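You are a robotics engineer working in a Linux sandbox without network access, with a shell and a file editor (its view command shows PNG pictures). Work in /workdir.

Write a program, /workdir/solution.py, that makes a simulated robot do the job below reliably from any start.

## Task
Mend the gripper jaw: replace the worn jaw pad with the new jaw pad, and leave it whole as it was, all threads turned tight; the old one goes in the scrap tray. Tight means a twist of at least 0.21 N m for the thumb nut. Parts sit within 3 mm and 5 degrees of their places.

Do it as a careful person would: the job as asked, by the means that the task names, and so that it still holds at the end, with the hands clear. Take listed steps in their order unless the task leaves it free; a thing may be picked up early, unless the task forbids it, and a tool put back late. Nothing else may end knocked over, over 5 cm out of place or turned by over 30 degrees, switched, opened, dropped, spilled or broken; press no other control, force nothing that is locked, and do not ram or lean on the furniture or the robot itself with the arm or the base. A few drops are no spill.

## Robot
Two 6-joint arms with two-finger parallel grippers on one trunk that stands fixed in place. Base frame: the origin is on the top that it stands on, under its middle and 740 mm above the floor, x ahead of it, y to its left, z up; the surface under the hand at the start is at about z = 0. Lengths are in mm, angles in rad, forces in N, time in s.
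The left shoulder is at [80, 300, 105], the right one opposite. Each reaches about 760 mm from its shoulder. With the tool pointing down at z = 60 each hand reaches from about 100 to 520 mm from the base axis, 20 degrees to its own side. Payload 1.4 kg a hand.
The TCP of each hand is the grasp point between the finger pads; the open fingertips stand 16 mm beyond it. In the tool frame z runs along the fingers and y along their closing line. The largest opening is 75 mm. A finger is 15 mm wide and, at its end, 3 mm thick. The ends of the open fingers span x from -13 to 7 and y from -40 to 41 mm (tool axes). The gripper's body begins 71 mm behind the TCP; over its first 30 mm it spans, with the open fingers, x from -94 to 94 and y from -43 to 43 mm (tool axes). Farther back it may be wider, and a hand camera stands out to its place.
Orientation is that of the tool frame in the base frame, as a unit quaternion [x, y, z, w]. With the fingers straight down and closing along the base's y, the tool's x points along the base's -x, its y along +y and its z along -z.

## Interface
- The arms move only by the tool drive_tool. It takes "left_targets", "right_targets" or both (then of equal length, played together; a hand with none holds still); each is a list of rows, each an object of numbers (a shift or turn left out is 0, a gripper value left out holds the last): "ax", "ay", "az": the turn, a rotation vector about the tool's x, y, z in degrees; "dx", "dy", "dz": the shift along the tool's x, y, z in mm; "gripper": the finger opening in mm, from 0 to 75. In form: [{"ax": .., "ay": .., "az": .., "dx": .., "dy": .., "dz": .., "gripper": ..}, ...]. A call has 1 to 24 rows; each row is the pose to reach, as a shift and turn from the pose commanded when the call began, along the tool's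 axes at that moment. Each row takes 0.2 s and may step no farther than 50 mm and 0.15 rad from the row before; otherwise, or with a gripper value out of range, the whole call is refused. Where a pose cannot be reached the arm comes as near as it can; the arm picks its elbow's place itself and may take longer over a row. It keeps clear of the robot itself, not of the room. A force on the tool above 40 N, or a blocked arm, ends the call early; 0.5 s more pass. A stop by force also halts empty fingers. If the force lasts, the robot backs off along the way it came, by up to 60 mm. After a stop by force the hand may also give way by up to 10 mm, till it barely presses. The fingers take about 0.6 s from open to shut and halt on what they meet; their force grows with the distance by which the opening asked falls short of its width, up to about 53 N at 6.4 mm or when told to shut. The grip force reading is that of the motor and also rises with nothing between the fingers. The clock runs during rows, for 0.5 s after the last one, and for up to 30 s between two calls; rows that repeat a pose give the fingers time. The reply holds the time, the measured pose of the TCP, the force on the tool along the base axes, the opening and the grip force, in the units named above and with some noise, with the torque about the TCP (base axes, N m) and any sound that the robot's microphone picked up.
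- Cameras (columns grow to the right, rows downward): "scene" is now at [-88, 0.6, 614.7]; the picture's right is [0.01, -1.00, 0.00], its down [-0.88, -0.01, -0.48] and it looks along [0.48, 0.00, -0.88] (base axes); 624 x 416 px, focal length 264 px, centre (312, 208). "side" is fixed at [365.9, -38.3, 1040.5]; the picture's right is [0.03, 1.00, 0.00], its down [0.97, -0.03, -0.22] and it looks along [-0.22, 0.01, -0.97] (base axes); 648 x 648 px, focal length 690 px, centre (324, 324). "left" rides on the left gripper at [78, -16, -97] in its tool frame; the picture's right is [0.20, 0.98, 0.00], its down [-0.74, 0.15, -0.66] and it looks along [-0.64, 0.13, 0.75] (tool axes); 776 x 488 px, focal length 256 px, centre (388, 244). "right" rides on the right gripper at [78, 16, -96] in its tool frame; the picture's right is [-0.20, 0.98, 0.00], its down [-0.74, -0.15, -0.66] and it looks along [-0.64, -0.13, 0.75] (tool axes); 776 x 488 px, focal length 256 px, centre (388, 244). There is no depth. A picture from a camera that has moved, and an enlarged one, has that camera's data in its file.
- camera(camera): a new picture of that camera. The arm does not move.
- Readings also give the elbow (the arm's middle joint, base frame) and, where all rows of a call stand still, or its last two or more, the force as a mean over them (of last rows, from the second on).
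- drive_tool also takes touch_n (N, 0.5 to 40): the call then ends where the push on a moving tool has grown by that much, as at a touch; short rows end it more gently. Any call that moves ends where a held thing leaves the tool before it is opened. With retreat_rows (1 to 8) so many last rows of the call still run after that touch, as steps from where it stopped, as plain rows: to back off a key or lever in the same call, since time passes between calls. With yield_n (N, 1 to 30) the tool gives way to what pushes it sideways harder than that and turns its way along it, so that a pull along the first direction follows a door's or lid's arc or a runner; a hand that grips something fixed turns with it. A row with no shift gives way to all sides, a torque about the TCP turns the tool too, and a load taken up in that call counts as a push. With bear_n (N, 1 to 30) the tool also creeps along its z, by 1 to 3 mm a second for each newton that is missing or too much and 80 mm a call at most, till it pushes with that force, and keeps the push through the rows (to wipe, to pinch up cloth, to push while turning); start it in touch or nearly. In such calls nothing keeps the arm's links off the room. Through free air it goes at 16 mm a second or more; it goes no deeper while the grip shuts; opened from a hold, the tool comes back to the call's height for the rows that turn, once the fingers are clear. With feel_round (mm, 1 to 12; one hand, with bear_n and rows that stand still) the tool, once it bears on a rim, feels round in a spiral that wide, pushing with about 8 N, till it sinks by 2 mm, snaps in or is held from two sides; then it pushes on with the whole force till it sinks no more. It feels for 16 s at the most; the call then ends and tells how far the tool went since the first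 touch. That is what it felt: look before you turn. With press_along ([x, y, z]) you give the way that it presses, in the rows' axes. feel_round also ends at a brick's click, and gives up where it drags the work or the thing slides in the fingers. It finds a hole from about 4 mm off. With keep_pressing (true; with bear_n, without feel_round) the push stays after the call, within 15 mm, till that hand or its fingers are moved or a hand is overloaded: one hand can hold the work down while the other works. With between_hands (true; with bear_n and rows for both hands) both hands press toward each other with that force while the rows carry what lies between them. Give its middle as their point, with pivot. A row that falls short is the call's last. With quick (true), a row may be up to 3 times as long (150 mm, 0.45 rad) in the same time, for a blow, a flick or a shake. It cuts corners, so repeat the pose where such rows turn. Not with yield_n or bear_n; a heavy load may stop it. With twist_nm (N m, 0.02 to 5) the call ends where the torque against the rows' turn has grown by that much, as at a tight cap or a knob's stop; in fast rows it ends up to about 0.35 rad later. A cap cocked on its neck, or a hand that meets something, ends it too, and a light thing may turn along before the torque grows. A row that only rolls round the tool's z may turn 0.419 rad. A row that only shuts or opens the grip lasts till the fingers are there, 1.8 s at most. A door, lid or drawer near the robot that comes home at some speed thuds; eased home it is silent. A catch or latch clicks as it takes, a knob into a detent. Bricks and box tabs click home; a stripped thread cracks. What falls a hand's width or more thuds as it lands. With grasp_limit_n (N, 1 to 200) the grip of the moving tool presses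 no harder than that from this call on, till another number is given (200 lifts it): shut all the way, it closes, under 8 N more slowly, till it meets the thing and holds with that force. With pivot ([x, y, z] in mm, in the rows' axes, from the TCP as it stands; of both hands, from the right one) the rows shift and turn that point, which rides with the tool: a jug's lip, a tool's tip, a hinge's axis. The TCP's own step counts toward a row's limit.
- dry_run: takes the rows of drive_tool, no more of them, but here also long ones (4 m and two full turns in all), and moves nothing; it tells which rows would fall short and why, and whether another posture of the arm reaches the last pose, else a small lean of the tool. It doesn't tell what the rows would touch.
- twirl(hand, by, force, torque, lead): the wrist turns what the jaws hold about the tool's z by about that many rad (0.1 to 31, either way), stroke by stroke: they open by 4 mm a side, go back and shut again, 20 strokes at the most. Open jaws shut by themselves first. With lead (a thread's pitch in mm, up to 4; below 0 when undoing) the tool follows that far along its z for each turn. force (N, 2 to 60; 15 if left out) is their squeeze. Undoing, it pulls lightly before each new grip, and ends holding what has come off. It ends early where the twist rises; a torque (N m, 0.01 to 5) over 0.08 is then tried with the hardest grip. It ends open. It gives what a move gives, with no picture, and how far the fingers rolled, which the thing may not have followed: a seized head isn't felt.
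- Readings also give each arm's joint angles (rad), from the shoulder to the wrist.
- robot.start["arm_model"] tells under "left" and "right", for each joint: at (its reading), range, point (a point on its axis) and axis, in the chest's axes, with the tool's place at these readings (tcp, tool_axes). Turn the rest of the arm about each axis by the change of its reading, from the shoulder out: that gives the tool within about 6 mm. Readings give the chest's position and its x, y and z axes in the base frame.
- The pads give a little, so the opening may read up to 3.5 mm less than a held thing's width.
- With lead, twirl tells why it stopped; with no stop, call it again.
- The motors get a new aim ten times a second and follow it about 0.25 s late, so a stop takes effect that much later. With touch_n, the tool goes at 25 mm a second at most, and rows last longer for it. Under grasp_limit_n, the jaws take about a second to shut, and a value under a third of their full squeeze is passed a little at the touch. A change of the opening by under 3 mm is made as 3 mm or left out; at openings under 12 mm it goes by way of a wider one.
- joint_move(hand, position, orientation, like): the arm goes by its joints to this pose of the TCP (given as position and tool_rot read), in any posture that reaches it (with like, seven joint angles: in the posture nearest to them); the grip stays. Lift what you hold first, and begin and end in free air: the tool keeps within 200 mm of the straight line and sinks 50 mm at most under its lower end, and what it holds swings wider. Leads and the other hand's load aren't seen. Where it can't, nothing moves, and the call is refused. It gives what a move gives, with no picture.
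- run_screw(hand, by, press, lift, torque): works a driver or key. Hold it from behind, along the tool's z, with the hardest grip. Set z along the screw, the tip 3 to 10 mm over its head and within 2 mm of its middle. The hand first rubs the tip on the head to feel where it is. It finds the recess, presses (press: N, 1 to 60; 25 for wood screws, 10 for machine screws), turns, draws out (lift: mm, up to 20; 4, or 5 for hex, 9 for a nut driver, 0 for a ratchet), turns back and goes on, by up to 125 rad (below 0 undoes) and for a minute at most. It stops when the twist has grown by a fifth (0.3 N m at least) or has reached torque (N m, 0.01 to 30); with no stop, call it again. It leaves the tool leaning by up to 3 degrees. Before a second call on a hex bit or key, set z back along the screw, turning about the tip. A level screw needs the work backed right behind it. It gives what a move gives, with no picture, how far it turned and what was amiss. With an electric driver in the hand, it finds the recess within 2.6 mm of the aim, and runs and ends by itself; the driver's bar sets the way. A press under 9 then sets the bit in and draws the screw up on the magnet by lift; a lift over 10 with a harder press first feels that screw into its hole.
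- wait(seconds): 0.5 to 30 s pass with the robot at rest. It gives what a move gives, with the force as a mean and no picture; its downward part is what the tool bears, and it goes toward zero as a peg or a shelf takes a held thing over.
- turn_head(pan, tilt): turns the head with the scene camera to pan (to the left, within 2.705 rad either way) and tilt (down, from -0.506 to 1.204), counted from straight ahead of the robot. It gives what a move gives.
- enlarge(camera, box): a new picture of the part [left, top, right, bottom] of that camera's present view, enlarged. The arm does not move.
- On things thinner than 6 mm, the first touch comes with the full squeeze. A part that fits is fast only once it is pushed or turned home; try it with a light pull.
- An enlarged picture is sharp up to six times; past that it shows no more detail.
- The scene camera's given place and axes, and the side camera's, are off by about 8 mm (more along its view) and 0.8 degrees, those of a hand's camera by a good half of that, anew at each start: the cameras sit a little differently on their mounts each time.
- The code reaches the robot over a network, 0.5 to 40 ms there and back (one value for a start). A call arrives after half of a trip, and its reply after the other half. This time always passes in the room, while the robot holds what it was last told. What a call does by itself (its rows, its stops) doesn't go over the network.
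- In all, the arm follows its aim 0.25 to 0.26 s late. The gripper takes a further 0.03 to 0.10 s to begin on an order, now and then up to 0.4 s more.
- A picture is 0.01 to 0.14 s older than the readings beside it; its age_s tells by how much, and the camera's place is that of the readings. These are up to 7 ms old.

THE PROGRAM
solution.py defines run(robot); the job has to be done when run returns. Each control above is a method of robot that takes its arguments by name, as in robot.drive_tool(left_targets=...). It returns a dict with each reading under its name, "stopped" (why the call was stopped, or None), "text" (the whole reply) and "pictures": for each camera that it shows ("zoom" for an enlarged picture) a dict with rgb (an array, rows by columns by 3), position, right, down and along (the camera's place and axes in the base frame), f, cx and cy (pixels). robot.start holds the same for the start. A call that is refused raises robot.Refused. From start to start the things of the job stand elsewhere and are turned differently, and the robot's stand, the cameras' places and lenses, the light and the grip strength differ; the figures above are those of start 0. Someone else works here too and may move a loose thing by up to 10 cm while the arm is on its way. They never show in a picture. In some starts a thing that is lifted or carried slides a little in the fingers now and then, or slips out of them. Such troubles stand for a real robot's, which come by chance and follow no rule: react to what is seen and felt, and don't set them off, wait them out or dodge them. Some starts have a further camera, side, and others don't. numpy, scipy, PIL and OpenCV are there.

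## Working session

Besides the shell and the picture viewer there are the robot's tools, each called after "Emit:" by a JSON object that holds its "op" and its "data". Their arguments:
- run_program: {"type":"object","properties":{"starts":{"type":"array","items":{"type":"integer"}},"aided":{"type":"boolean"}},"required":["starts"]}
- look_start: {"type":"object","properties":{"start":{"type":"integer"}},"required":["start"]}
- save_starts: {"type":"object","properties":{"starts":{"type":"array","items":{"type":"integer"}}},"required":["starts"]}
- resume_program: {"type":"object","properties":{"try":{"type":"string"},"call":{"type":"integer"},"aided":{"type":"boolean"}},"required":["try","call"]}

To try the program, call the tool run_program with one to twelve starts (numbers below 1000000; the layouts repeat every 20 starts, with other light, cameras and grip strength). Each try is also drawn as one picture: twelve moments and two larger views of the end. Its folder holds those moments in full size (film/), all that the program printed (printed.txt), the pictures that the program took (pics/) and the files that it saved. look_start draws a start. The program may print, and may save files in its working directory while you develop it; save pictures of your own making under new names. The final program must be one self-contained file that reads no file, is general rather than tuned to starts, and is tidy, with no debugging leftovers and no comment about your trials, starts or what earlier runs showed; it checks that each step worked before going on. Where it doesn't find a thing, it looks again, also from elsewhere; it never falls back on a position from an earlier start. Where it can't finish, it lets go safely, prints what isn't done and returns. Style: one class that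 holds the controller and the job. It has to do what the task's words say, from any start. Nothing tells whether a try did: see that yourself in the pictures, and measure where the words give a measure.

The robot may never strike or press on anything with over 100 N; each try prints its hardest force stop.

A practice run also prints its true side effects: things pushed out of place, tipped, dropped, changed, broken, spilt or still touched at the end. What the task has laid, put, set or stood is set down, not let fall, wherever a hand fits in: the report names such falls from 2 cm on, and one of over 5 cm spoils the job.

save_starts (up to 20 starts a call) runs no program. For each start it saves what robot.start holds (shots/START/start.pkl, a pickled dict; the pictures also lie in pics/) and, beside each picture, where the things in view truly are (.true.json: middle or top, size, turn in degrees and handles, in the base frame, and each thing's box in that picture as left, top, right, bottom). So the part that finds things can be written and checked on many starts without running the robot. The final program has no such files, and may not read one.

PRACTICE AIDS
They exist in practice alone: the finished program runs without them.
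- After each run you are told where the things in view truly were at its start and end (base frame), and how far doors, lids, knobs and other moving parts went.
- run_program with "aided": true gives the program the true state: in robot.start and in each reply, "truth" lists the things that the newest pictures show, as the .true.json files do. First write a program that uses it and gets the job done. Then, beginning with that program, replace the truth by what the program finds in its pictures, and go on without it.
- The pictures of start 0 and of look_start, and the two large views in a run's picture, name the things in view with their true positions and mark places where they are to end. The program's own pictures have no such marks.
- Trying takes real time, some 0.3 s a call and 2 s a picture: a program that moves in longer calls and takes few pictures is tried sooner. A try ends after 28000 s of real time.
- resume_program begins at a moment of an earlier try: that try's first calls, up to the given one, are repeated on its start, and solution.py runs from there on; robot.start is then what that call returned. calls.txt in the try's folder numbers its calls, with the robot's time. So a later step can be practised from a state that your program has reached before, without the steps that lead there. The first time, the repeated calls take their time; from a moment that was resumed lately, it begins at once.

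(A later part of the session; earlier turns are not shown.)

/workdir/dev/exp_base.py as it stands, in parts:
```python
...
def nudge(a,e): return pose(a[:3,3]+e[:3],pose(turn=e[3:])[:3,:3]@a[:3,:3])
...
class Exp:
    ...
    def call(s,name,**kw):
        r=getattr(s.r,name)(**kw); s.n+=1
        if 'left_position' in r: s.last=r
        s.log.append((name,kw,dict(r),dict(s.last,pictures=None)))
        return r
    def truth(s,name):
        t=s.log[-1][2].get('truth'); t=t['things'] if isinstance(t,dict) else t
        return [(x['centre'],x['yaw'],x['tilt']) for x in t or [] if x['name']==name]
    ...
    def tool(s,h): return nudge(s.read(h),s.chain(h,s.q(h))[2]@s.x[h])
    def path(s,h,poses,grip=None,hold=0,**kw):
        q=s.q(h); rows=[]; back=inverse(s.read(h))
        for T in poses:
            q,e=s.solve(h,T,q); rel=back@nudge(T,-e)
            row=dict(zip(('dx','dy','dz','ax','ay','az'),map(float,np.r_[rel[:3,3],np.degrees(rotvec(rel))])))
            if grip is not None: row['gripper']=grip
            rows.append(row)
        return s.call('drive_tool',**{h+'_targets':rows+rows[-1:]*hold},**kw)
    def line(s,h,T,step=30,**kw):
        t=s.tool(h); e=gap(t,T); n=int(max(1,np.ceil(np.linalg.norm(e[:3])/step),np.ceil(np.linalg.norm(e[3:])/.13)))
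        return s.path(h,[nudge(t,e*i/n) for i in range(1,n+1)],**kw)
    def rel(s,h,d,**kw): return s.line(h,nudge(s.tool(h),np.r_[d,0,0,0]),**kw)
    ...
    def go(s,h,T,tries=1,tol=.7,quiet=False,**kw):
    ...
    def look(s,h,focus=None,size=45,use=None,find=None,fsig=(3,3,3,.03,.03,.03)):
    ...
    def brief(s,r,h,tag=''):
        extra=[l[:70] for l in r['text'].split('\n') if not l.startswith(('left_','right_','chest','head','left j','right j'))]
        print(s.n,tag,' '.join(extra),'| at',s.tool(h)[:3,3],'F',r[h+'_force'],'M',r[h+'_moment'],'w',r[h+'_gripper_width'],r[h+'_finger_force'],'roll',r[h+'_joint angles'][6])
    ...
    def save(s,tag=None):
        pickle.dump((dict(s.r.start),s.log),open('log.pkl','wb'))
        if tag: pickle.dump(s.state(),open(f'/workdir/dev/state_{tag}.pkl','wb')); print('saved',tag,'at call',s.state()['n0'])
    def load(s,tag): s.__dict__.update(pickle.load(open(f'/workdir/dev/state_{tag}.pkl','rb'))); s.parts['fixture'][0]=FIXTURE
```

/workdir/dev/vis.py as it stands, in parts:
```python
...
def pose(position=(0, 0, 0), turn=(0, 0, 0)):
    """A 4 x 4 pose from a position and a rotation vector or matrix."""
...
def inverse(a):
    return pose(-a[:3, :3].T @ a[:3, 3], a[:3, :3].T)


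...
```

View /tmp/a.png

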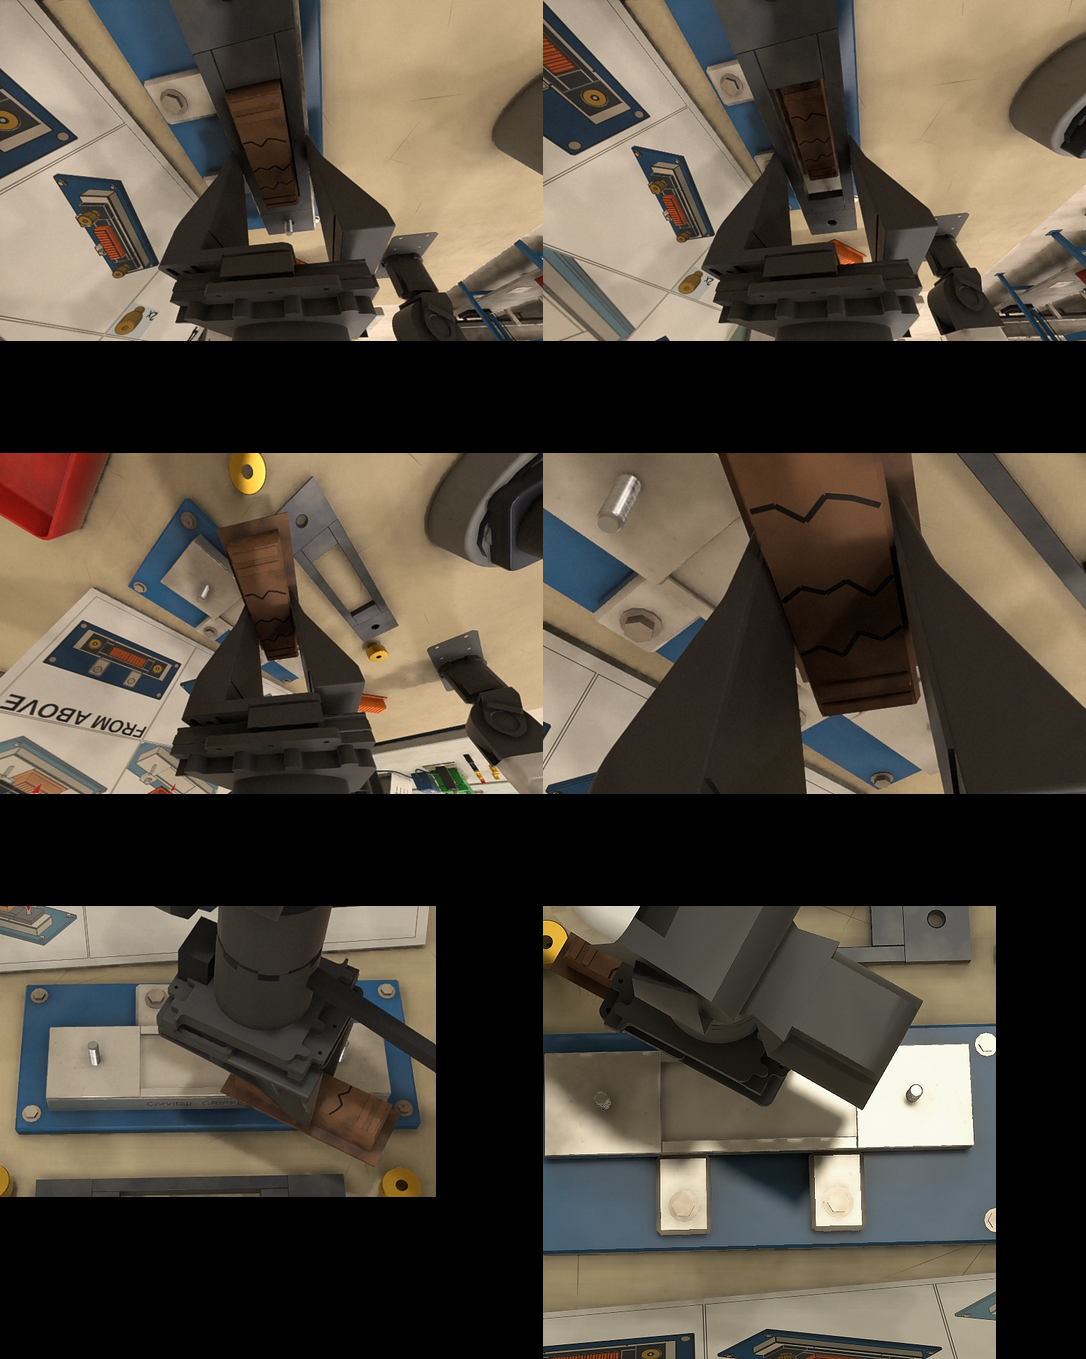

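```bash
cd /workdir/dev; cat > e7.py <<'E'
def run(robot):
    s=Exp(robot); s.load('pad_up'); h='right'
    s.held[h][2]=(2,.5,2,.01,.03,.01)
    try:
        C=np.array([250,-30,29.])
        def at(off,z): return pose(C+[off[0],off[1],z])@inverse(s.held[h][1])
        def where(): return (s.tool(h)@s.held[h][1])[:3,3]-C
        for mode,off in (('plain',(0,0)),('plain',(0,0)),('feel',(2.5,0)),('feel',(0,2.5)),('feel',(-2.5,-2.5)),('own',(2.5,0)),('own',(0,2.5)),('own',(-2.5,-2.5))):
            print('=====',mode,off)
            s.go(h,at(off,9),2,quiet=True); s.look(h,C+[0,0,10],60)
            s.go(h,at(off,7),4,tol=.5)
            if mode=='plain':
                s.brief(s.line(h,at(off,-4),step=1.5),h,'down'); print(where())
                s.brief(s.rel(h,[0,0,-3],step=1.5),h,'down'); print(where())
            elif mode=='feel':
                r=s.call('drive_tool',right_targets=[{}]*3,bear_n=8,feel_round=4); s.brief(r,h,'feel'); print(r['text'].split('\n')[-3:],where())
            else:
                s.brief(s.line(h,at(off,0),step=1.5),h,'down'); print(where())
                t=s.tool(h)
                for rad in (2,4):
                    ps=[nudge(t,np.r_[rad*np.sin(np.pi*k/24)**.5*np.cos(k*np.pi/6),rad*np.sin(np.pi*k/24)**.5*np.sin(k*np.pi/6),0,0,0,0]) for k in range(1,25)]
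                    s.brief(s.path(h,ps,bear_n=4),h,'spiral'); print(where())
                    if where()[2]<1.5: break
                    t=s.tool(h)
            s.look(h,C+[0,0,10],60); print(s.truth('worn jaw pad'))
            s.brief(s.rel(h,[0,0,14],step=3),h,'up')
    finally: s.save()
E
cat exp_base.py e7.py > ../solution.py
```

```text
(no output)
```

Emit:
{"op": "resume_program", "data": {"try": "008_start0", "call": 379, "aided": true}}

```text
start 0: the program ran to its end; ended at 570 s after 99 calls; force stops 0; side effects: jaw pad worn is still touched; picture: runs/009_start0/film.png
truly, at the start (base frame, mm): new jaw pad middle [252.0, 298.0, 13.0], turned -57.0 degrees; clamp frame middle [250.0, -30.0, 38.0], turned -90.0 degrees; thumb nut middle [250.0, 60.0, 55.0], turned -90.0 degrees; thumb nut middle [250.0, -120.0, 55.0], turned -90.0 degrees; worn jaw pad middle [250.0, -30.0, 42.0], turned -90.0 degrees; jaw scrap top [260.0, -320.0, 4.0], turned -90.0 degrees; scrap tray middle [260.0, -320.0, 18.0], turned -90.0 degrees; marker pen middle [620.0, 440.0, 9.0], turned -75.0 degrees; leaflet middle [455.0, 8.0, 133.0], turned -86.0 degrees; folding rule middle [620.0, -510.0, 17.0], turned -97.0 degrees
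truly, at the end (base frame, mm): new jaw pad middle [252.0, 298.0, 13.0], turned -57.0 degrees; clamp frame middle [140.0, -8.0, 5.0], turned -90.0 degrees; thumb nut middle [159.0, 132.0, 12.0], turned 178.0 degrees; thumb nut middle [152.0, -155.0, 12.0], turned -13.0 degrees; worn jaw pad middle [248.0, -35.0, 45.0], turned -91.0 degrees; jaw scrap top [260.0, -320.0, 4.0], turned -90.0 degrees; leaflet middle [455.0, 8.0, 133.0], turned -86.0 degrees; scrap tray middle [260.0, -320.0, 18.0], turned -90.0 degrees; marker pen middle [620.0, 440.0, 9.0], turned -75.0 degrees
at [251.75 -29.58  29.12] tilt [ 0.39 -0.71] yaw 0.7
[([251.0, -30.0, 44.0], -91.0, 2)]
73 up t: 539.9 | at [250.65 -31.08  54.43] F [-1.8, -1.7, -1.2] M [0.05, 0.0, 0.0] w 28.8 24.6 roll -0.585
===== own (0, 2.5)
   held [-0.94  0.39 22.43] axis [3.42 0.15] share 0.84 [0.13 0.12 0.28] [0.36 0.52 0.18]
77 look right [249.98 -26.35  60.08] tilt [ 0.62 -3.99] chg [ 0.61  0.24 -0.99] [ 0.1   0.   -0.15] share 0.94 [0.15 0.25 0.22]
   held at [249.87 -26.96  37.64] tilt [-0.88  0.57] yaw -1.0
81 go right [250.45 -27.11  58.44] miss [-0.05 -0.49 -1.4 ] [-0.23  0.22  0.06] F [-0.5, -0.8, -1.7]  3
82 down t: 545.7 | at [250.69 -27.02  55.36] F [1.1, 1.2, 1.3] M [0.08, -0.05, 0.01] w 28.8 25.2 roll -0.581
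[0.25 2.59 3.92]
83 spiral t: 551.0 | at [250.66 -26.85  53.72] F [0.9, 0.3, 6.2] M [0.28, 0.12, 0.01] w 28.8 25.0 roll -0.581
[0.46 3.28 2.27]
84 spiral t: 556.3 | at [249.63 -25.95  53.16] F [1.1, 0.4, 5.7] M [0.26, 0.14, 0.04] w 28.8 25.5 roll -0.579
[-0.48  4.34  1.71]
   held [-0.35  0.29 21.29] axis [2.48 1.23] share 0.73 [0.16 0.38 0.38] [0.45 0.53 0.21]
86 look right [249.75 -26.62  53.78] tilt [ 0.7  -1.72] chg [ 0.12 -0.73  0.67] [-0.06 -0.02  0.09] share 0.95 [0.14 0.22 0.23]
   held at [249.73 -26.91  32.48] tilt [-1.96 -0.74] yaw 0.2
[([250.0, -27.0, 45.0], -91.0, 1)]
87 up t: 558.1 | at [250.09 -27.08  56.69] F [-3.5, -3.9, -0.8] M [0.02, 0.0, 0.03] w 28.8 24.8 roll -0.581
===== own (-2.5, -2.5)
   held [-0.74 -0.06 23.15] axis [3.5  0.63] share 0.78 [0.14 0.25 0.34] [0.39 0.55 0.19]
91 look right [247.57 -30.8   56.56] tilt [-1.24 -2.88] chg [-0.89  1.81 -0.55] [ 0.07 -0.17  0.17] share 0.92 [0.15 0.25 0.23]
   held at [247.13 -31.23  33.41] tilt [ 0.56 -0.62] yaw -0.0
94 go right [247.71 -31.82  59.15] miss [ 0.28  0.2  -0.13] [-0.01  0.07  0.12] F [-1.6, -1.5, -1.6]  3
95 down t: 563.4 | at [246.86 -32.99  54.36] F [1.4, 1.1, -0.1] M [-0.02, 0.04, 0.05] w 28.8 24.5 roll -0.588
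[-3.37 -3.74  2.21]
96 spiral t: 568.8 | at [247.8  -31.89  51.44] F [0.5, 2.4, 6.8] M [-0.32, 0.11, -0.01] w 28.8 24.9 roll -0.581
[-1.94 -2.26 -0.72]
   held [-0.61 -0.17 22.19] axis [ 3.16 -0.23] share 0.60 [0.15 0.41 0.43] [0.49 0.7  0.21]
98 look right [248.27 -33.19  51.89] tilt [ 0.43 -2.83] chg [ 0.48 -1.42  0.5 ] [-0.15  0.04 -0.07] share 0.93 [0.14 0.23 0.24]
   held at [248.62 -33.68  29.7 ] tilt [-0.25 -0.34] yaw 0.7
[([248.0, -34.0, 44.0], -91.0, 2)]
99 up t: 570.4 | at [247.63 -35.48  54.06] F [-0.8, -1.2, -1.3] M [-0.01, -0.06, -0.01] w 28.8 24.3 roll -0.583
```

```bash
cd /workdir; grep -vE "^   held \[| look | up " runs/009_start0/printed.txt | sed 's/ M \[.*//; s/head pan.*1.07\]//; s/.chest axes[^a-z]*//' | cut -c1-230
```

```text
===== plain (0, 0)
   held at [249.13 -30.84  37.54] tilt [-0.77  0.04] yaw 0.0
8 go right [250.05 -30.52  61.23] miss [ 0.47  0.92 -0.69] [-0.01 -0.03  0.3 ] F [-0.4, -0.1, -2.2]  3
9 down t: 444.5 | at [249.59 -30.78  52.58] F [1.6, 2.7, 2.8]
[-0.44 -0.26 -1.65]
10 down t: 445.4 | at [249.69 -30.68  52.38] F [2.0, 2.0, 3.5]
[-0.31 -0.12 -1.85]
   held at [248.54 -29.67  29.09] tilt [ 0.52 -0.1 ] yaw 0.5
[([249.0, -31.0, 43.0], -90.0, 2)]
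===== plain (0, 0)
   held at [249.03 -31.41  36.81] tilt [ 0.39 -0.58] yaw 0.1
21 go right [250.24 -29.96  59.52] miss [0.44 0.06 0.95] [-0.03 -0.27  0.22] F [0.8, 1.4, -0.4]  3
22 down t: 453.8 | at [249.23 -29.16  52.68] F [2.9, 4.0, 4.0]
[-0.87  0.82  0.16]
23 down t: 454.7 | at [249.52 -29.26  52.38] F [0.8, 1.1, 4.6]
[-0.61  0.69 -0.14]
   held at [248.8  -30.85  30.39] tilt [-0.34  0.56] yaw 0.1
[([249.0, -31.0, 44.0], -90.0, 2)]
===== feel (2.5, 0)
   held at [253.54 -27.8   36.87] tilt [-0.72 -0.8 ] yaw 0.1
34 go right [252.74 -29.91  59.93] miss [ 0.47 -0.06  0.29] [-0.11 -0.18  0.06] F [0.8, 1.5, 0.1]  3
35 feel t: 478.3 the right tool went since the first touch: [-0.4, 0.2, -3.7] | at [252.64 -30.2   51.71] F [-3.2, 3.2, 10.3]
['chest position: [-0.1, 0.0, 104.9]', 
   held at [251.81 -31.06  31.02] tilt [-0.31 -0.42] yaw 0.2
[([252.0, -32.0, 45.0], -90.0, 0)]
===== feel (0, 2.5)
   held at [255.92 -23.62  32.69] tilt [-0.64 -1.89] yaw 0.3
46 go right [250.1  -27.83  59.76] miss [-0.17 -0.44 -0.02] [-0.18  0.09 -0.11] F [4.6, 5.7, -1.2]  3
47 feel t: 502.5 the right tool went since the first touch: [-0.3, -0.7, -1.0] | at [248.35 -29.07  50.38] F [0.4, -1.3, 9.3]
['chest position: [-0.1, 0.0, 104.9]', 
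   held at [249.72 -28.54  27.64] tilt [-0.98 -1.77] yaw 1.5
[([249.0, -30.0, 42.0], -90.0, 1)]
===== feel (-2.5, -2.5)
   held at [245.97 -33.41  32.91] tilt [0.01 0.23] yaw -0.1
56 go right [247.56 -32.35  59.48] miss [-0.11 -0.    0.28] [ 0.24  0.18 -0.2 ] F [0.8, 1.0, -1.5]  2
57 feel t: 525.2 the right tool went since the first touch: [0.3, 0.3, -1.5] | at [246.98 -32.39  52.25] F [1.1, 3.3, 10.0]
['chest position: [-0.1, 0.0, 104.9]', 
   held at [247.33 -31.96  30.09] tilt [-0.54 -2.94] yaw 1.3
[([246.0, -33.0, 45.0], -90.0, 1)]
===== own (2.5, 0)
   held at [253.9  -27.16  37.78] tilt [-0.94 -0.56] yaw -1.0
68 go right [252.61 -29.6   59.48] miss [ 0.17 -0.93 -1.36] [-0.22  0.31  0.04] F [0.7, 0.6, -0.5]  3
69 down t: 532.8 | at [251.52 -29.22  55.83] F [-0.9, -1.6, -0.5]
[1.38 0.33 3.35]
70 spiral t: 538.1 | at [250.99 -29.29  51.39] F [-1.3, 0.9, 4.0]
[ 1.19  0.73 -1.09]
   held at [251.75 -29.58  29.12] tilt [ 0.39 -0.71] yaw 0.7
[([251.0, -30.0, 44.0], -91.0, 2)]
===== own (0, 2.5)
   held at [249.87 -26.96  37.64] tilt [-0.88  0.57] yaw -1.0
81 go right [250.45 -27.11  58.44] miss [-0.05 -0.49 -1.4 ] [-0.23  0.22  0.06] F [-0.5, -0.8, -1.7]  3
82 down t: 545.7 | at [250.69 -27.02  55.36] F [1.1, 1.2, 1.3]
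[0.25 2.59 3.92]
83 spiral t: 551.0 | at [250.66 -26.85  53.72] F [0.9, 0.3, 6.2]
[0.46 3.28 2.27]
84 spiral t: 556.3 | at [249.63 -25.95  53.16] F [1.1, 0.4, 5.7]
[-0.48  4.34  1.71]
   held at [249.73 -26.91  32.48] tilt [-1.96 -0.74] yaw 0.2
[([250.0, -27.0, 45.0], -91.0, 1)]
===== own (-2.5, -2.5)
   held at [247.13 -31.23  33.41] tilt [ 0.56 -0.62] yaw -0.0
94 go right [247.71 -31.82  59.15] miss [ 0.28  0.2  -0.13] [-0.01  0.07  0.12] F [-1.6, -1.5, -1.6]  3
95 down t: 563.4 | at [246.86 -32.99  54.36] F [1.4, 1.1, -0.1]
[-3.37 -3.74  2.21]
96 spiral t: 568.8 | at [247.8  -31.89  51.44] F [0.5, 2.4, 6.8]
[-1.94 -2.26 -0.72]
   held at [248.62 -33.68  29.7 ] tilt [-0.25 -0.34] yaw 0.7
[([248.0, -34.0, 44.0], -91.0, 2)]
```

```bash
cd /workdir/dev; ls -la; cat vis.py
```

```text
total 368
drwxr-xr-x 3 agent agent  4096 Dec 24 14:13 .
drwxr-xr-x 7 agent agent  4096 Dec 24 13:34 ..
drwxr-xr-x 2 agent agent  4096 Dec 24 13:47 __pycache__
-rw-r--r-- 1 agent agent  2018 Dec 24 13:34 base0.py
-rw-r--r-- 1 agent agent  3016 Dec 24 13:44 bundle.py
-rw-r--r-- 1 agent agent  1402 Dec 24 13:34 e1.py
-rw-r--r-- 1 agent agent  1338 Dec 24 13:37 e2.py
-rw-r--r-- 1 agent agent   765 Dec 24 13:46 e3.py
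-rw-r--r-- 1 agent agent  1099 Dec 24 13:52 e4.py
-rw-r--r-- 1 agent agent  2567 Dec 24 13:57 e5.py
-rw-r--r-- 1 agent agent  1928 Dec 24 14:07 e6.py
-rw-r--r-- 1 agent agent  1572 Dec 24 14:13 e7.py
-rw-r--r-- 1 agent agent  8465 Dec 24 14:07 exp_base.py
-rw-r--r-- 1 agent agent  1604 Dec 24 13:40 fing1.py
-rw-r--r-- 1 agent agent  5196 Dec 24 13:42 fing2.py
-rw-r--r-- 1 agent agent  1834 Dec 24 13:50 kin1.py
-rw-r--r-- 1 agent agent   683 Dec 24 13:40 load.py
-rw-r--r-- 1 agent agent  1266 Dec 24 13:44 model.py
-rw-r--r-- 1 agent agent   572 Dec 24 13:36 mont.py
-rw-r--r-- 1 agent agent   271 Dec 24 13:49 show.py
-rw-r--r-- 1 agent agent 58173 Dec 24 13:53 state_nut0.pkl
-rw-r--r-- 1 agent agent 58173 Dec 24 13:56 state_nut1.pkl
-rw-r--r-- 1 agent agent 58321 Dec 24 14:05 state_nuts_off.pkl
-rw-r--r-- 1 agent agent 76954 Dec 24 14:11 state_pad_up.pkl
-rw-r--r-- 1 agent agent  1496 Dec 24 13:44 t1.py
-rw-r--r-- 1 agent agent 12398 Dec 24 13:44 vis.py
import cv2
import numpy as np
from scipy.spatial import ConvexHull
from scipy.spatial.transform import Rotation

# Rough colours of the materials; only the contrast between two of them is used.
PAINTS = dict(table=(175, 150, 110), blue=(28, 72, 115), steel=(150, 140, 125), black=(52, 50, 48),
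              brass=(135, 100, 20), orange=(185, 80, 25), brown=(105, 66, 42), red=(150, 25, 20),
              finger=(42, 40, 38))
PAINT = {name: i for i, name in enumerate(PAINTS)}
OPPONENT = np.array([[1 / 3, 1 / 3, 1 / 3], [1.6, -1.6, 0], [0.8, 0.8, -1.6]], np.float32)
SHADES = np.log(np.array(list(PAINTS.values())) + 12.0) @ OPPONENT.T


def pose(position=(0, 0, 0), turn=(0, 0, 0)):
    """A 4 x 4 pose from a position and a rotation vector or matrix."""
    out = np.eye(4)
    turn = np.asarray(turn, float)
    out[:3, :3] = turn if turn.ndim == 2 else Rotation.from_rotvec(turn).as_matrix()
    out[:3, 3] = position
    return out


def inverse(a):
    return pose(-a[:3, :3].T @ a[:3, 3], a[:3, :3].T)


def carry(a, points):
    return np.asarray(points, float) @ a[:3, :3].T + a[:3, 3]


def rotvec(a):
    return Rotation.from_matrix(a[:3, :3]).as_rotvec()


def solid(points, paint, traced=True):
    """A convex solid; one that is not traced only hides what lies behind it."""
    points = np.asarray(points, float)
    hull = ConvexHull(points)
    edges = [(*sorted(set(hull.simplices[i]) & set(hull.simplices[j])), i, j)
             for i, near in enumerate(hull.neighbors) for j in near
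             if i < j and hull.equations[i, :3] @ hull.equations[j, :3] < 1 - 1e-9]
    edges = np.array(edges)
    middle = (points.min(0) + points.max(0)) / 2
    return dict(points=points, planes=np.unique(hull.equations.round(7), axis=0), ends=edges[:, :2],
                faces=hull.equations[edges[:, 2:]], paint=PAINT[paint], traced=traced,
                middle=middle, radius=np.linalg.norm(points - middle, axis=1).max())


def block(x, y, z, paint, bevel=0.0, traced=True):
    """A box between the given limits, with its edges bevelled."""
    corners = np.array([(a, b, c) for a in x for b in y for c in z], float)
    if bevel:
        inward = np.sign(corners.mean(0) - corners) * bevel
        corners = np.vstack([corners + inward * keep for keep in 1 - np.eye(3)])
    return solid(corners, paint, traced)


def drum(x, y, radius, z, paint, traced=True):
    angles = np.arange(28) * 2 * np.pi / 28
    return solid([(x + radius * np.cos(a), y + radius * np.sin(a), h) for a in angles for h in z],
                 paint, traced)


def finger_shapes(opening):
    tip = np.array([[5.4, 0, 16], [-4.5, 0, 16], [6.3, 2.5, 16.2]])
    knee = np.array([[-15.2, -0.1, 4.5], [6.3, 8, -14.8], [6, -0.2, 7.7]])
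    root = np.array([[-62.6, 2.8, -49.7], [7.6, 24.2, -55], [-1.3, 2, -55]])
    shapes = [block((-100, 12), (-75, 75), (-110, -54), 'finger', traced=False)]
    for side in (1, -1):
        for points in (np.vstack([tip, knee]), np.vstack([knee, root])):
            shapes.append(solid((points + [0, opening / 2, 0]) * [1, side, 1], 'finger'))
    shapes += [block((-66, -25), (side * opening / 2 - 28, side * opening / 2 + 28), (-60, -47), 'finger',
                     traced=False) for side in (1, -1)]
    return shapes


def project(picture, points):
    return points[..., :2] / points[..., 2:] * picture['f'] + [picture['cx'], picture['cy']]


def rays(picture, pixels):
    flat = (np.asarray(pixels, float) - [picture['cx'], picture['cy']]) / picture['f']
    return np.concatenate([flat, np.ones(flat.shape[:-1] + (1,))], axis=-1)


def cast(bodies, directions):
    """Depth, paint and body number of what each ray from the camera meets first."""
    depth = np.full(len(directions), np.inf)
    paint = np.zeros(len(directions), int)
    owner = np.full(len(directions), -1)
    for number, (shapes, at) in enumerate(bodies):
        eye = inverse(at)[:3, 3]
        along = directions @ at[:3, :3]
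        unit = along / np.linalg.norm(along, axis=1, keepdims=True)
        for shape in shapes:
            to = shape['middle'] - eye
            near = np.flatnonzero(to @ to - (unit @ to) ** 2 < shape['radius'] ** 2)
            if not len(near):
                continue
            slope = along[near] @ shape['planes'][:, :3].T
            slope[slope == 0] = 1e-12
            reach = -(shape['planes'][:, :3] @ eye + shape['planes'][:, 3]) / slope
            enter = np.where(slope < 0, reach, -np.inf).max(1)
            leave = np.where(slope > 0, reach, np.inf).min(1)
            hit = (enter < leave) & (enter > 0) & (enter < depth[near])
            depth[near[hit]], paint[near[hit]], owner[near[hit]] = enter[hit], shape['paint'], number
    return depth, paint, owner


def outline(picture, bodies, moving, spacing=6.0):
    """Points on the visible outlines of the moving bodies, with their outward normals in the
    picture and the colour contrast that is to be expected across them."""
    found = []
    for number in moving:
        shapes, at = bodies[number]
        eye = np.append(inverse(at)[:3, 3], 1)
        for index, shape in enumerate(shapes):
            front = shape['faces'] @ eye > 0
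            ends = shape['ends'][front[:, 0] != front[:, 1]]
            if not shape['traced'] or not len(ends):
                continue
            corners = carry(at, shape['points'])
            a, b = corners[ends[:, 0]], corners[ends[:, 1]]
            length = np.linalg.norm(b - a, axis=1)
            count = np.clip(length * picture['f'] / np.maximum((a + b)[:, 2] / 2, 60) / spacing, 0.5, 150)
            count = np.ceil(count).astype(int)
            edge = np.repeat(np.arange(len(ends)), count)
            share = (np.arange(len(edge)) - np.repeat(np.cumsum(count) - count, count) + 0.5) / count[edge]
            points = a[edge] + (b - a)[edge] * share[:, None]
            across = np.cross(a, b)[edge]
            across *= -np.sign(across @ corners.mean(0))[:, None]
            tag = np.tile([number, shape['paint'], index], (len(edge), 1))
            found.append(np.column_stack([points, across[:, :2], tag, ends[edge], share]))
    found = np.vstack(found) if found else np.zeros((0, 11))
    found = found[found[:, 2] > 25]
    pixels = project(picture, found[:, :3])
    height, width = picture['rgb'].shape[:2]
    inside = ((pixels > 4) & (pixels < [width - 4, height - 4])).all(1)
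    found, pixels = found[inside], pixels[inside]
    normals = found[:, 3:5] / np.linalg.norm(found[:, 3:5], axis=1, keepdims=True)
    depth, paint, owner = (x.reshape(4, -1) for x in cast(bodies, rays(
        picture, np.vstack([pixels + k * normals for k in (-0.05, 0.05, -2.5, 2.5)]))))
    seen = ((depth[0] > found[:, 2] - 3) & (depth[1] > found[:, 2] - 0.5) & (paint[0] == found[:, 6])
            & (paint[0] != paint[1]) & (paint[2] == paint[0]) & (paint[3] == paint[1]))
    contrast = SHADES[paint[1]] - SHADES[paint[0]]
    seen &= np.linalg.norm(contrast, axis=1) > 0.4
    return found[seen, :3], normals[seen], contrast[seen], found[seen, 5:]


def profiles(picture, pixels, normals, contrast, stride, half):
    """How well each place along each normal matches its expected edge, and the edge strength."""
    blurred = picture.setdefault('blurred', {})
    if stride not in blurred:
        blurred[stride] = cv2.GaussianBlur(picture['rgb'].astype(np.float32), (0, 0), 0.65 * stride)
    steps = np.arange(-half - 2, half + 3) * stride
    lines = pixels[:, None] + steps[None, :, None] * normals[:, None] - 0.5
    sideways = (normals[:, ::-1] * [1, -1])[:, None] * 1.3 * stride
    colour = sum(cv2.remap(blurred[stride], (lines + k * sideways).astype(np.float32), None, cv2.INTER_LINEAR,
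                           borderMode=cv2.BORDER_REPLICATE) for k in (-1, 0, 1)) / 3
    shade = np.log(colour + 12) @ OPPONENT.T
    jump = shade[:, 4:] - shade[:, :-4]
    size = np.linalg.norm(contrast, axis=1)[:, None]
    along = np.einsum('nsc,nc->ns', jump, contrast) / size
    agreement = np.clip(along / (np.linalg.norm(jump, axis=2) + 0.03), 0, 1)
    match = np.clip(along / (0.6 * size), 0, 1) * agreement ** 2
    strength = np.linalg.norm(colour[:, 3:-1] - colour[:, 1:-3], axis=2)
    return match, strength


def fit(pictures, bodies, moving, frame, sigma, debug=None):
    """Moves some bodies as one until their outlines lie on the pictures' edges.

    bodies are (shapes, pose in the camera's frame). The motion is sought along and about the axes of
    frame, with the given standard deviations. Returns the motion, the share of the outline that was
    found in the pictures, and the motion's standard deviations."""
    sigma = np.asarray(sigma, float)
    random = np.random.default_rng(0)
    state, spread = np.zeros(6), sigma.copy()
    share, doubt = 0.0, sigma
    for stage in ('search', 'search', 'refine', 'refine', 'refine'):
        origin = frame @ pose(state[:3])
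        motion = frame @ pose(state[:3], state[3:]) @ inverse(frame)
        moved = [(s, motion @ at if i in moving else at) for i, (s, at) in enumerate(bodies)]
        rows = []
        for picture in pictures:
            points, normals, contrast, tags = outline(picture, moved, moving, 8 if stage == 'search' else 5)
            if len(points) < 4:
                continue
            pixels = project(picture, points)
            pull = np.column_stack([normals, -(normals * points[:, :2]).sum(1) / points[:, 2]])
            pull *= picture['f'] / points[:, 2:]
            slope = np.hstack([pull @ frame[:3, :3], np.cross(points - origin[:3, 3], pull) @ frame[:3, :3]])
            if stage == 'search':
                span = 3 * np.percentile(np.linalg.norm(slope * spread, axis=1), 80)
                stride, half = int(np.clip(np.ceil(span / 40), 1, 8)), 40
            else:
                stride, half = 1, 6
            match, strength = profiles(picture, pixels, normals, contrast, stride, half)
            rows.append((slope / stride, match, strength, points, normals, tags))
        if not rows:
            return np.eye(4), 0.0, sigma
        slope, match, strength = (np.vstack([r[k] for r in rows]) for k in range(3))
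        index = np.arange(len(slope))
        if stage == 'search':
            pick = index[::1 + len(index) // 350]
            slope, match = slope[pick], np.ascontiguousarray(match[pick], np.float32)
            mean, scatter = np.zeros(6), np.diag(spread ** 2) * 1.5
            for blur in (4, 3, 2.2, 1.6, 1.2, 1, 0.8):
                wide = cv2.GaussianBlur(cv2.dilate(match, np.ones((1, 2 * int(blur / 2) + 1))), (21, 1), blur)
                wide[:, [0, -1]] = 0
                tries = random.multivariate_normal(mean, scatter, 1200, method='cholesky')
                places = np.clip(tries @ slope.T + 40.5, 0, 80).astype(int)
                score = wide[np.arange(len(pick)), places].mean(1)
                score -= 0.002 * (((state + tries) / sigma) ** 2).sum(1)
                best = tries[np.argsort(score)[-40:]]
                mean, scatter = best.mean(0), 1.6 * np.cov(best.T) + np.diag(spread ** 2) * 1e-4
            state, spread = state + mean, spread * 0.35
            continue
        peak = (strength[:, 1:-1] >= strength[:, :-2]) & (strength[:, 1:-1] > strength[:, 2:])
        worth = peak * match[:, 1:-1] * np.sqrt(strength[:, 1:-1]) * np.exp(-np.arange(-5, 6) ** 2 / 40)
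        at = worth.argmax(1) + 1
        before, top, after = (strength[index, at + k] for k in (-1, 0, 1))
        offset = at - 6 + np.clip(0.5 * (before - after) / np.minimum(before - 2 * top + after, -1e-6), -1, 1)
        trust = np.where((worth.max(1) > 0) & (match[index, at] > 0.15), np.minimum(2 * match[index, at], 1), 0)
        step = np.zeros(6)
        for scale in (3, 2, 1.5, 1, 1):
            weight = trust / (1 + ((offset - slope @ step) / scale) ** 2) / 9
            normal = slope.T @ (slope * weight[:, None]) + np.diag(sigma ** -2)
            step = np.linalg.solve(normal, slope.T @ (weight * offset) - state / sigma ** 2)
        state = state + step
        share = np.mean((trust > 0) & (np.abs(offset - slope @ step) < 2))
        doubt = np.sqrt(np.diag(np.linalg.inv(normal)))
        if debug is not None:
            debug.update(rows=rows, offset=offset, rest=offset - slope @ step, trust=trust, slope=slope, moved=moved, weight=weight)
    return frame @ pose(state[:3], state[3:]) @ inverse(frame), share, doubt
```

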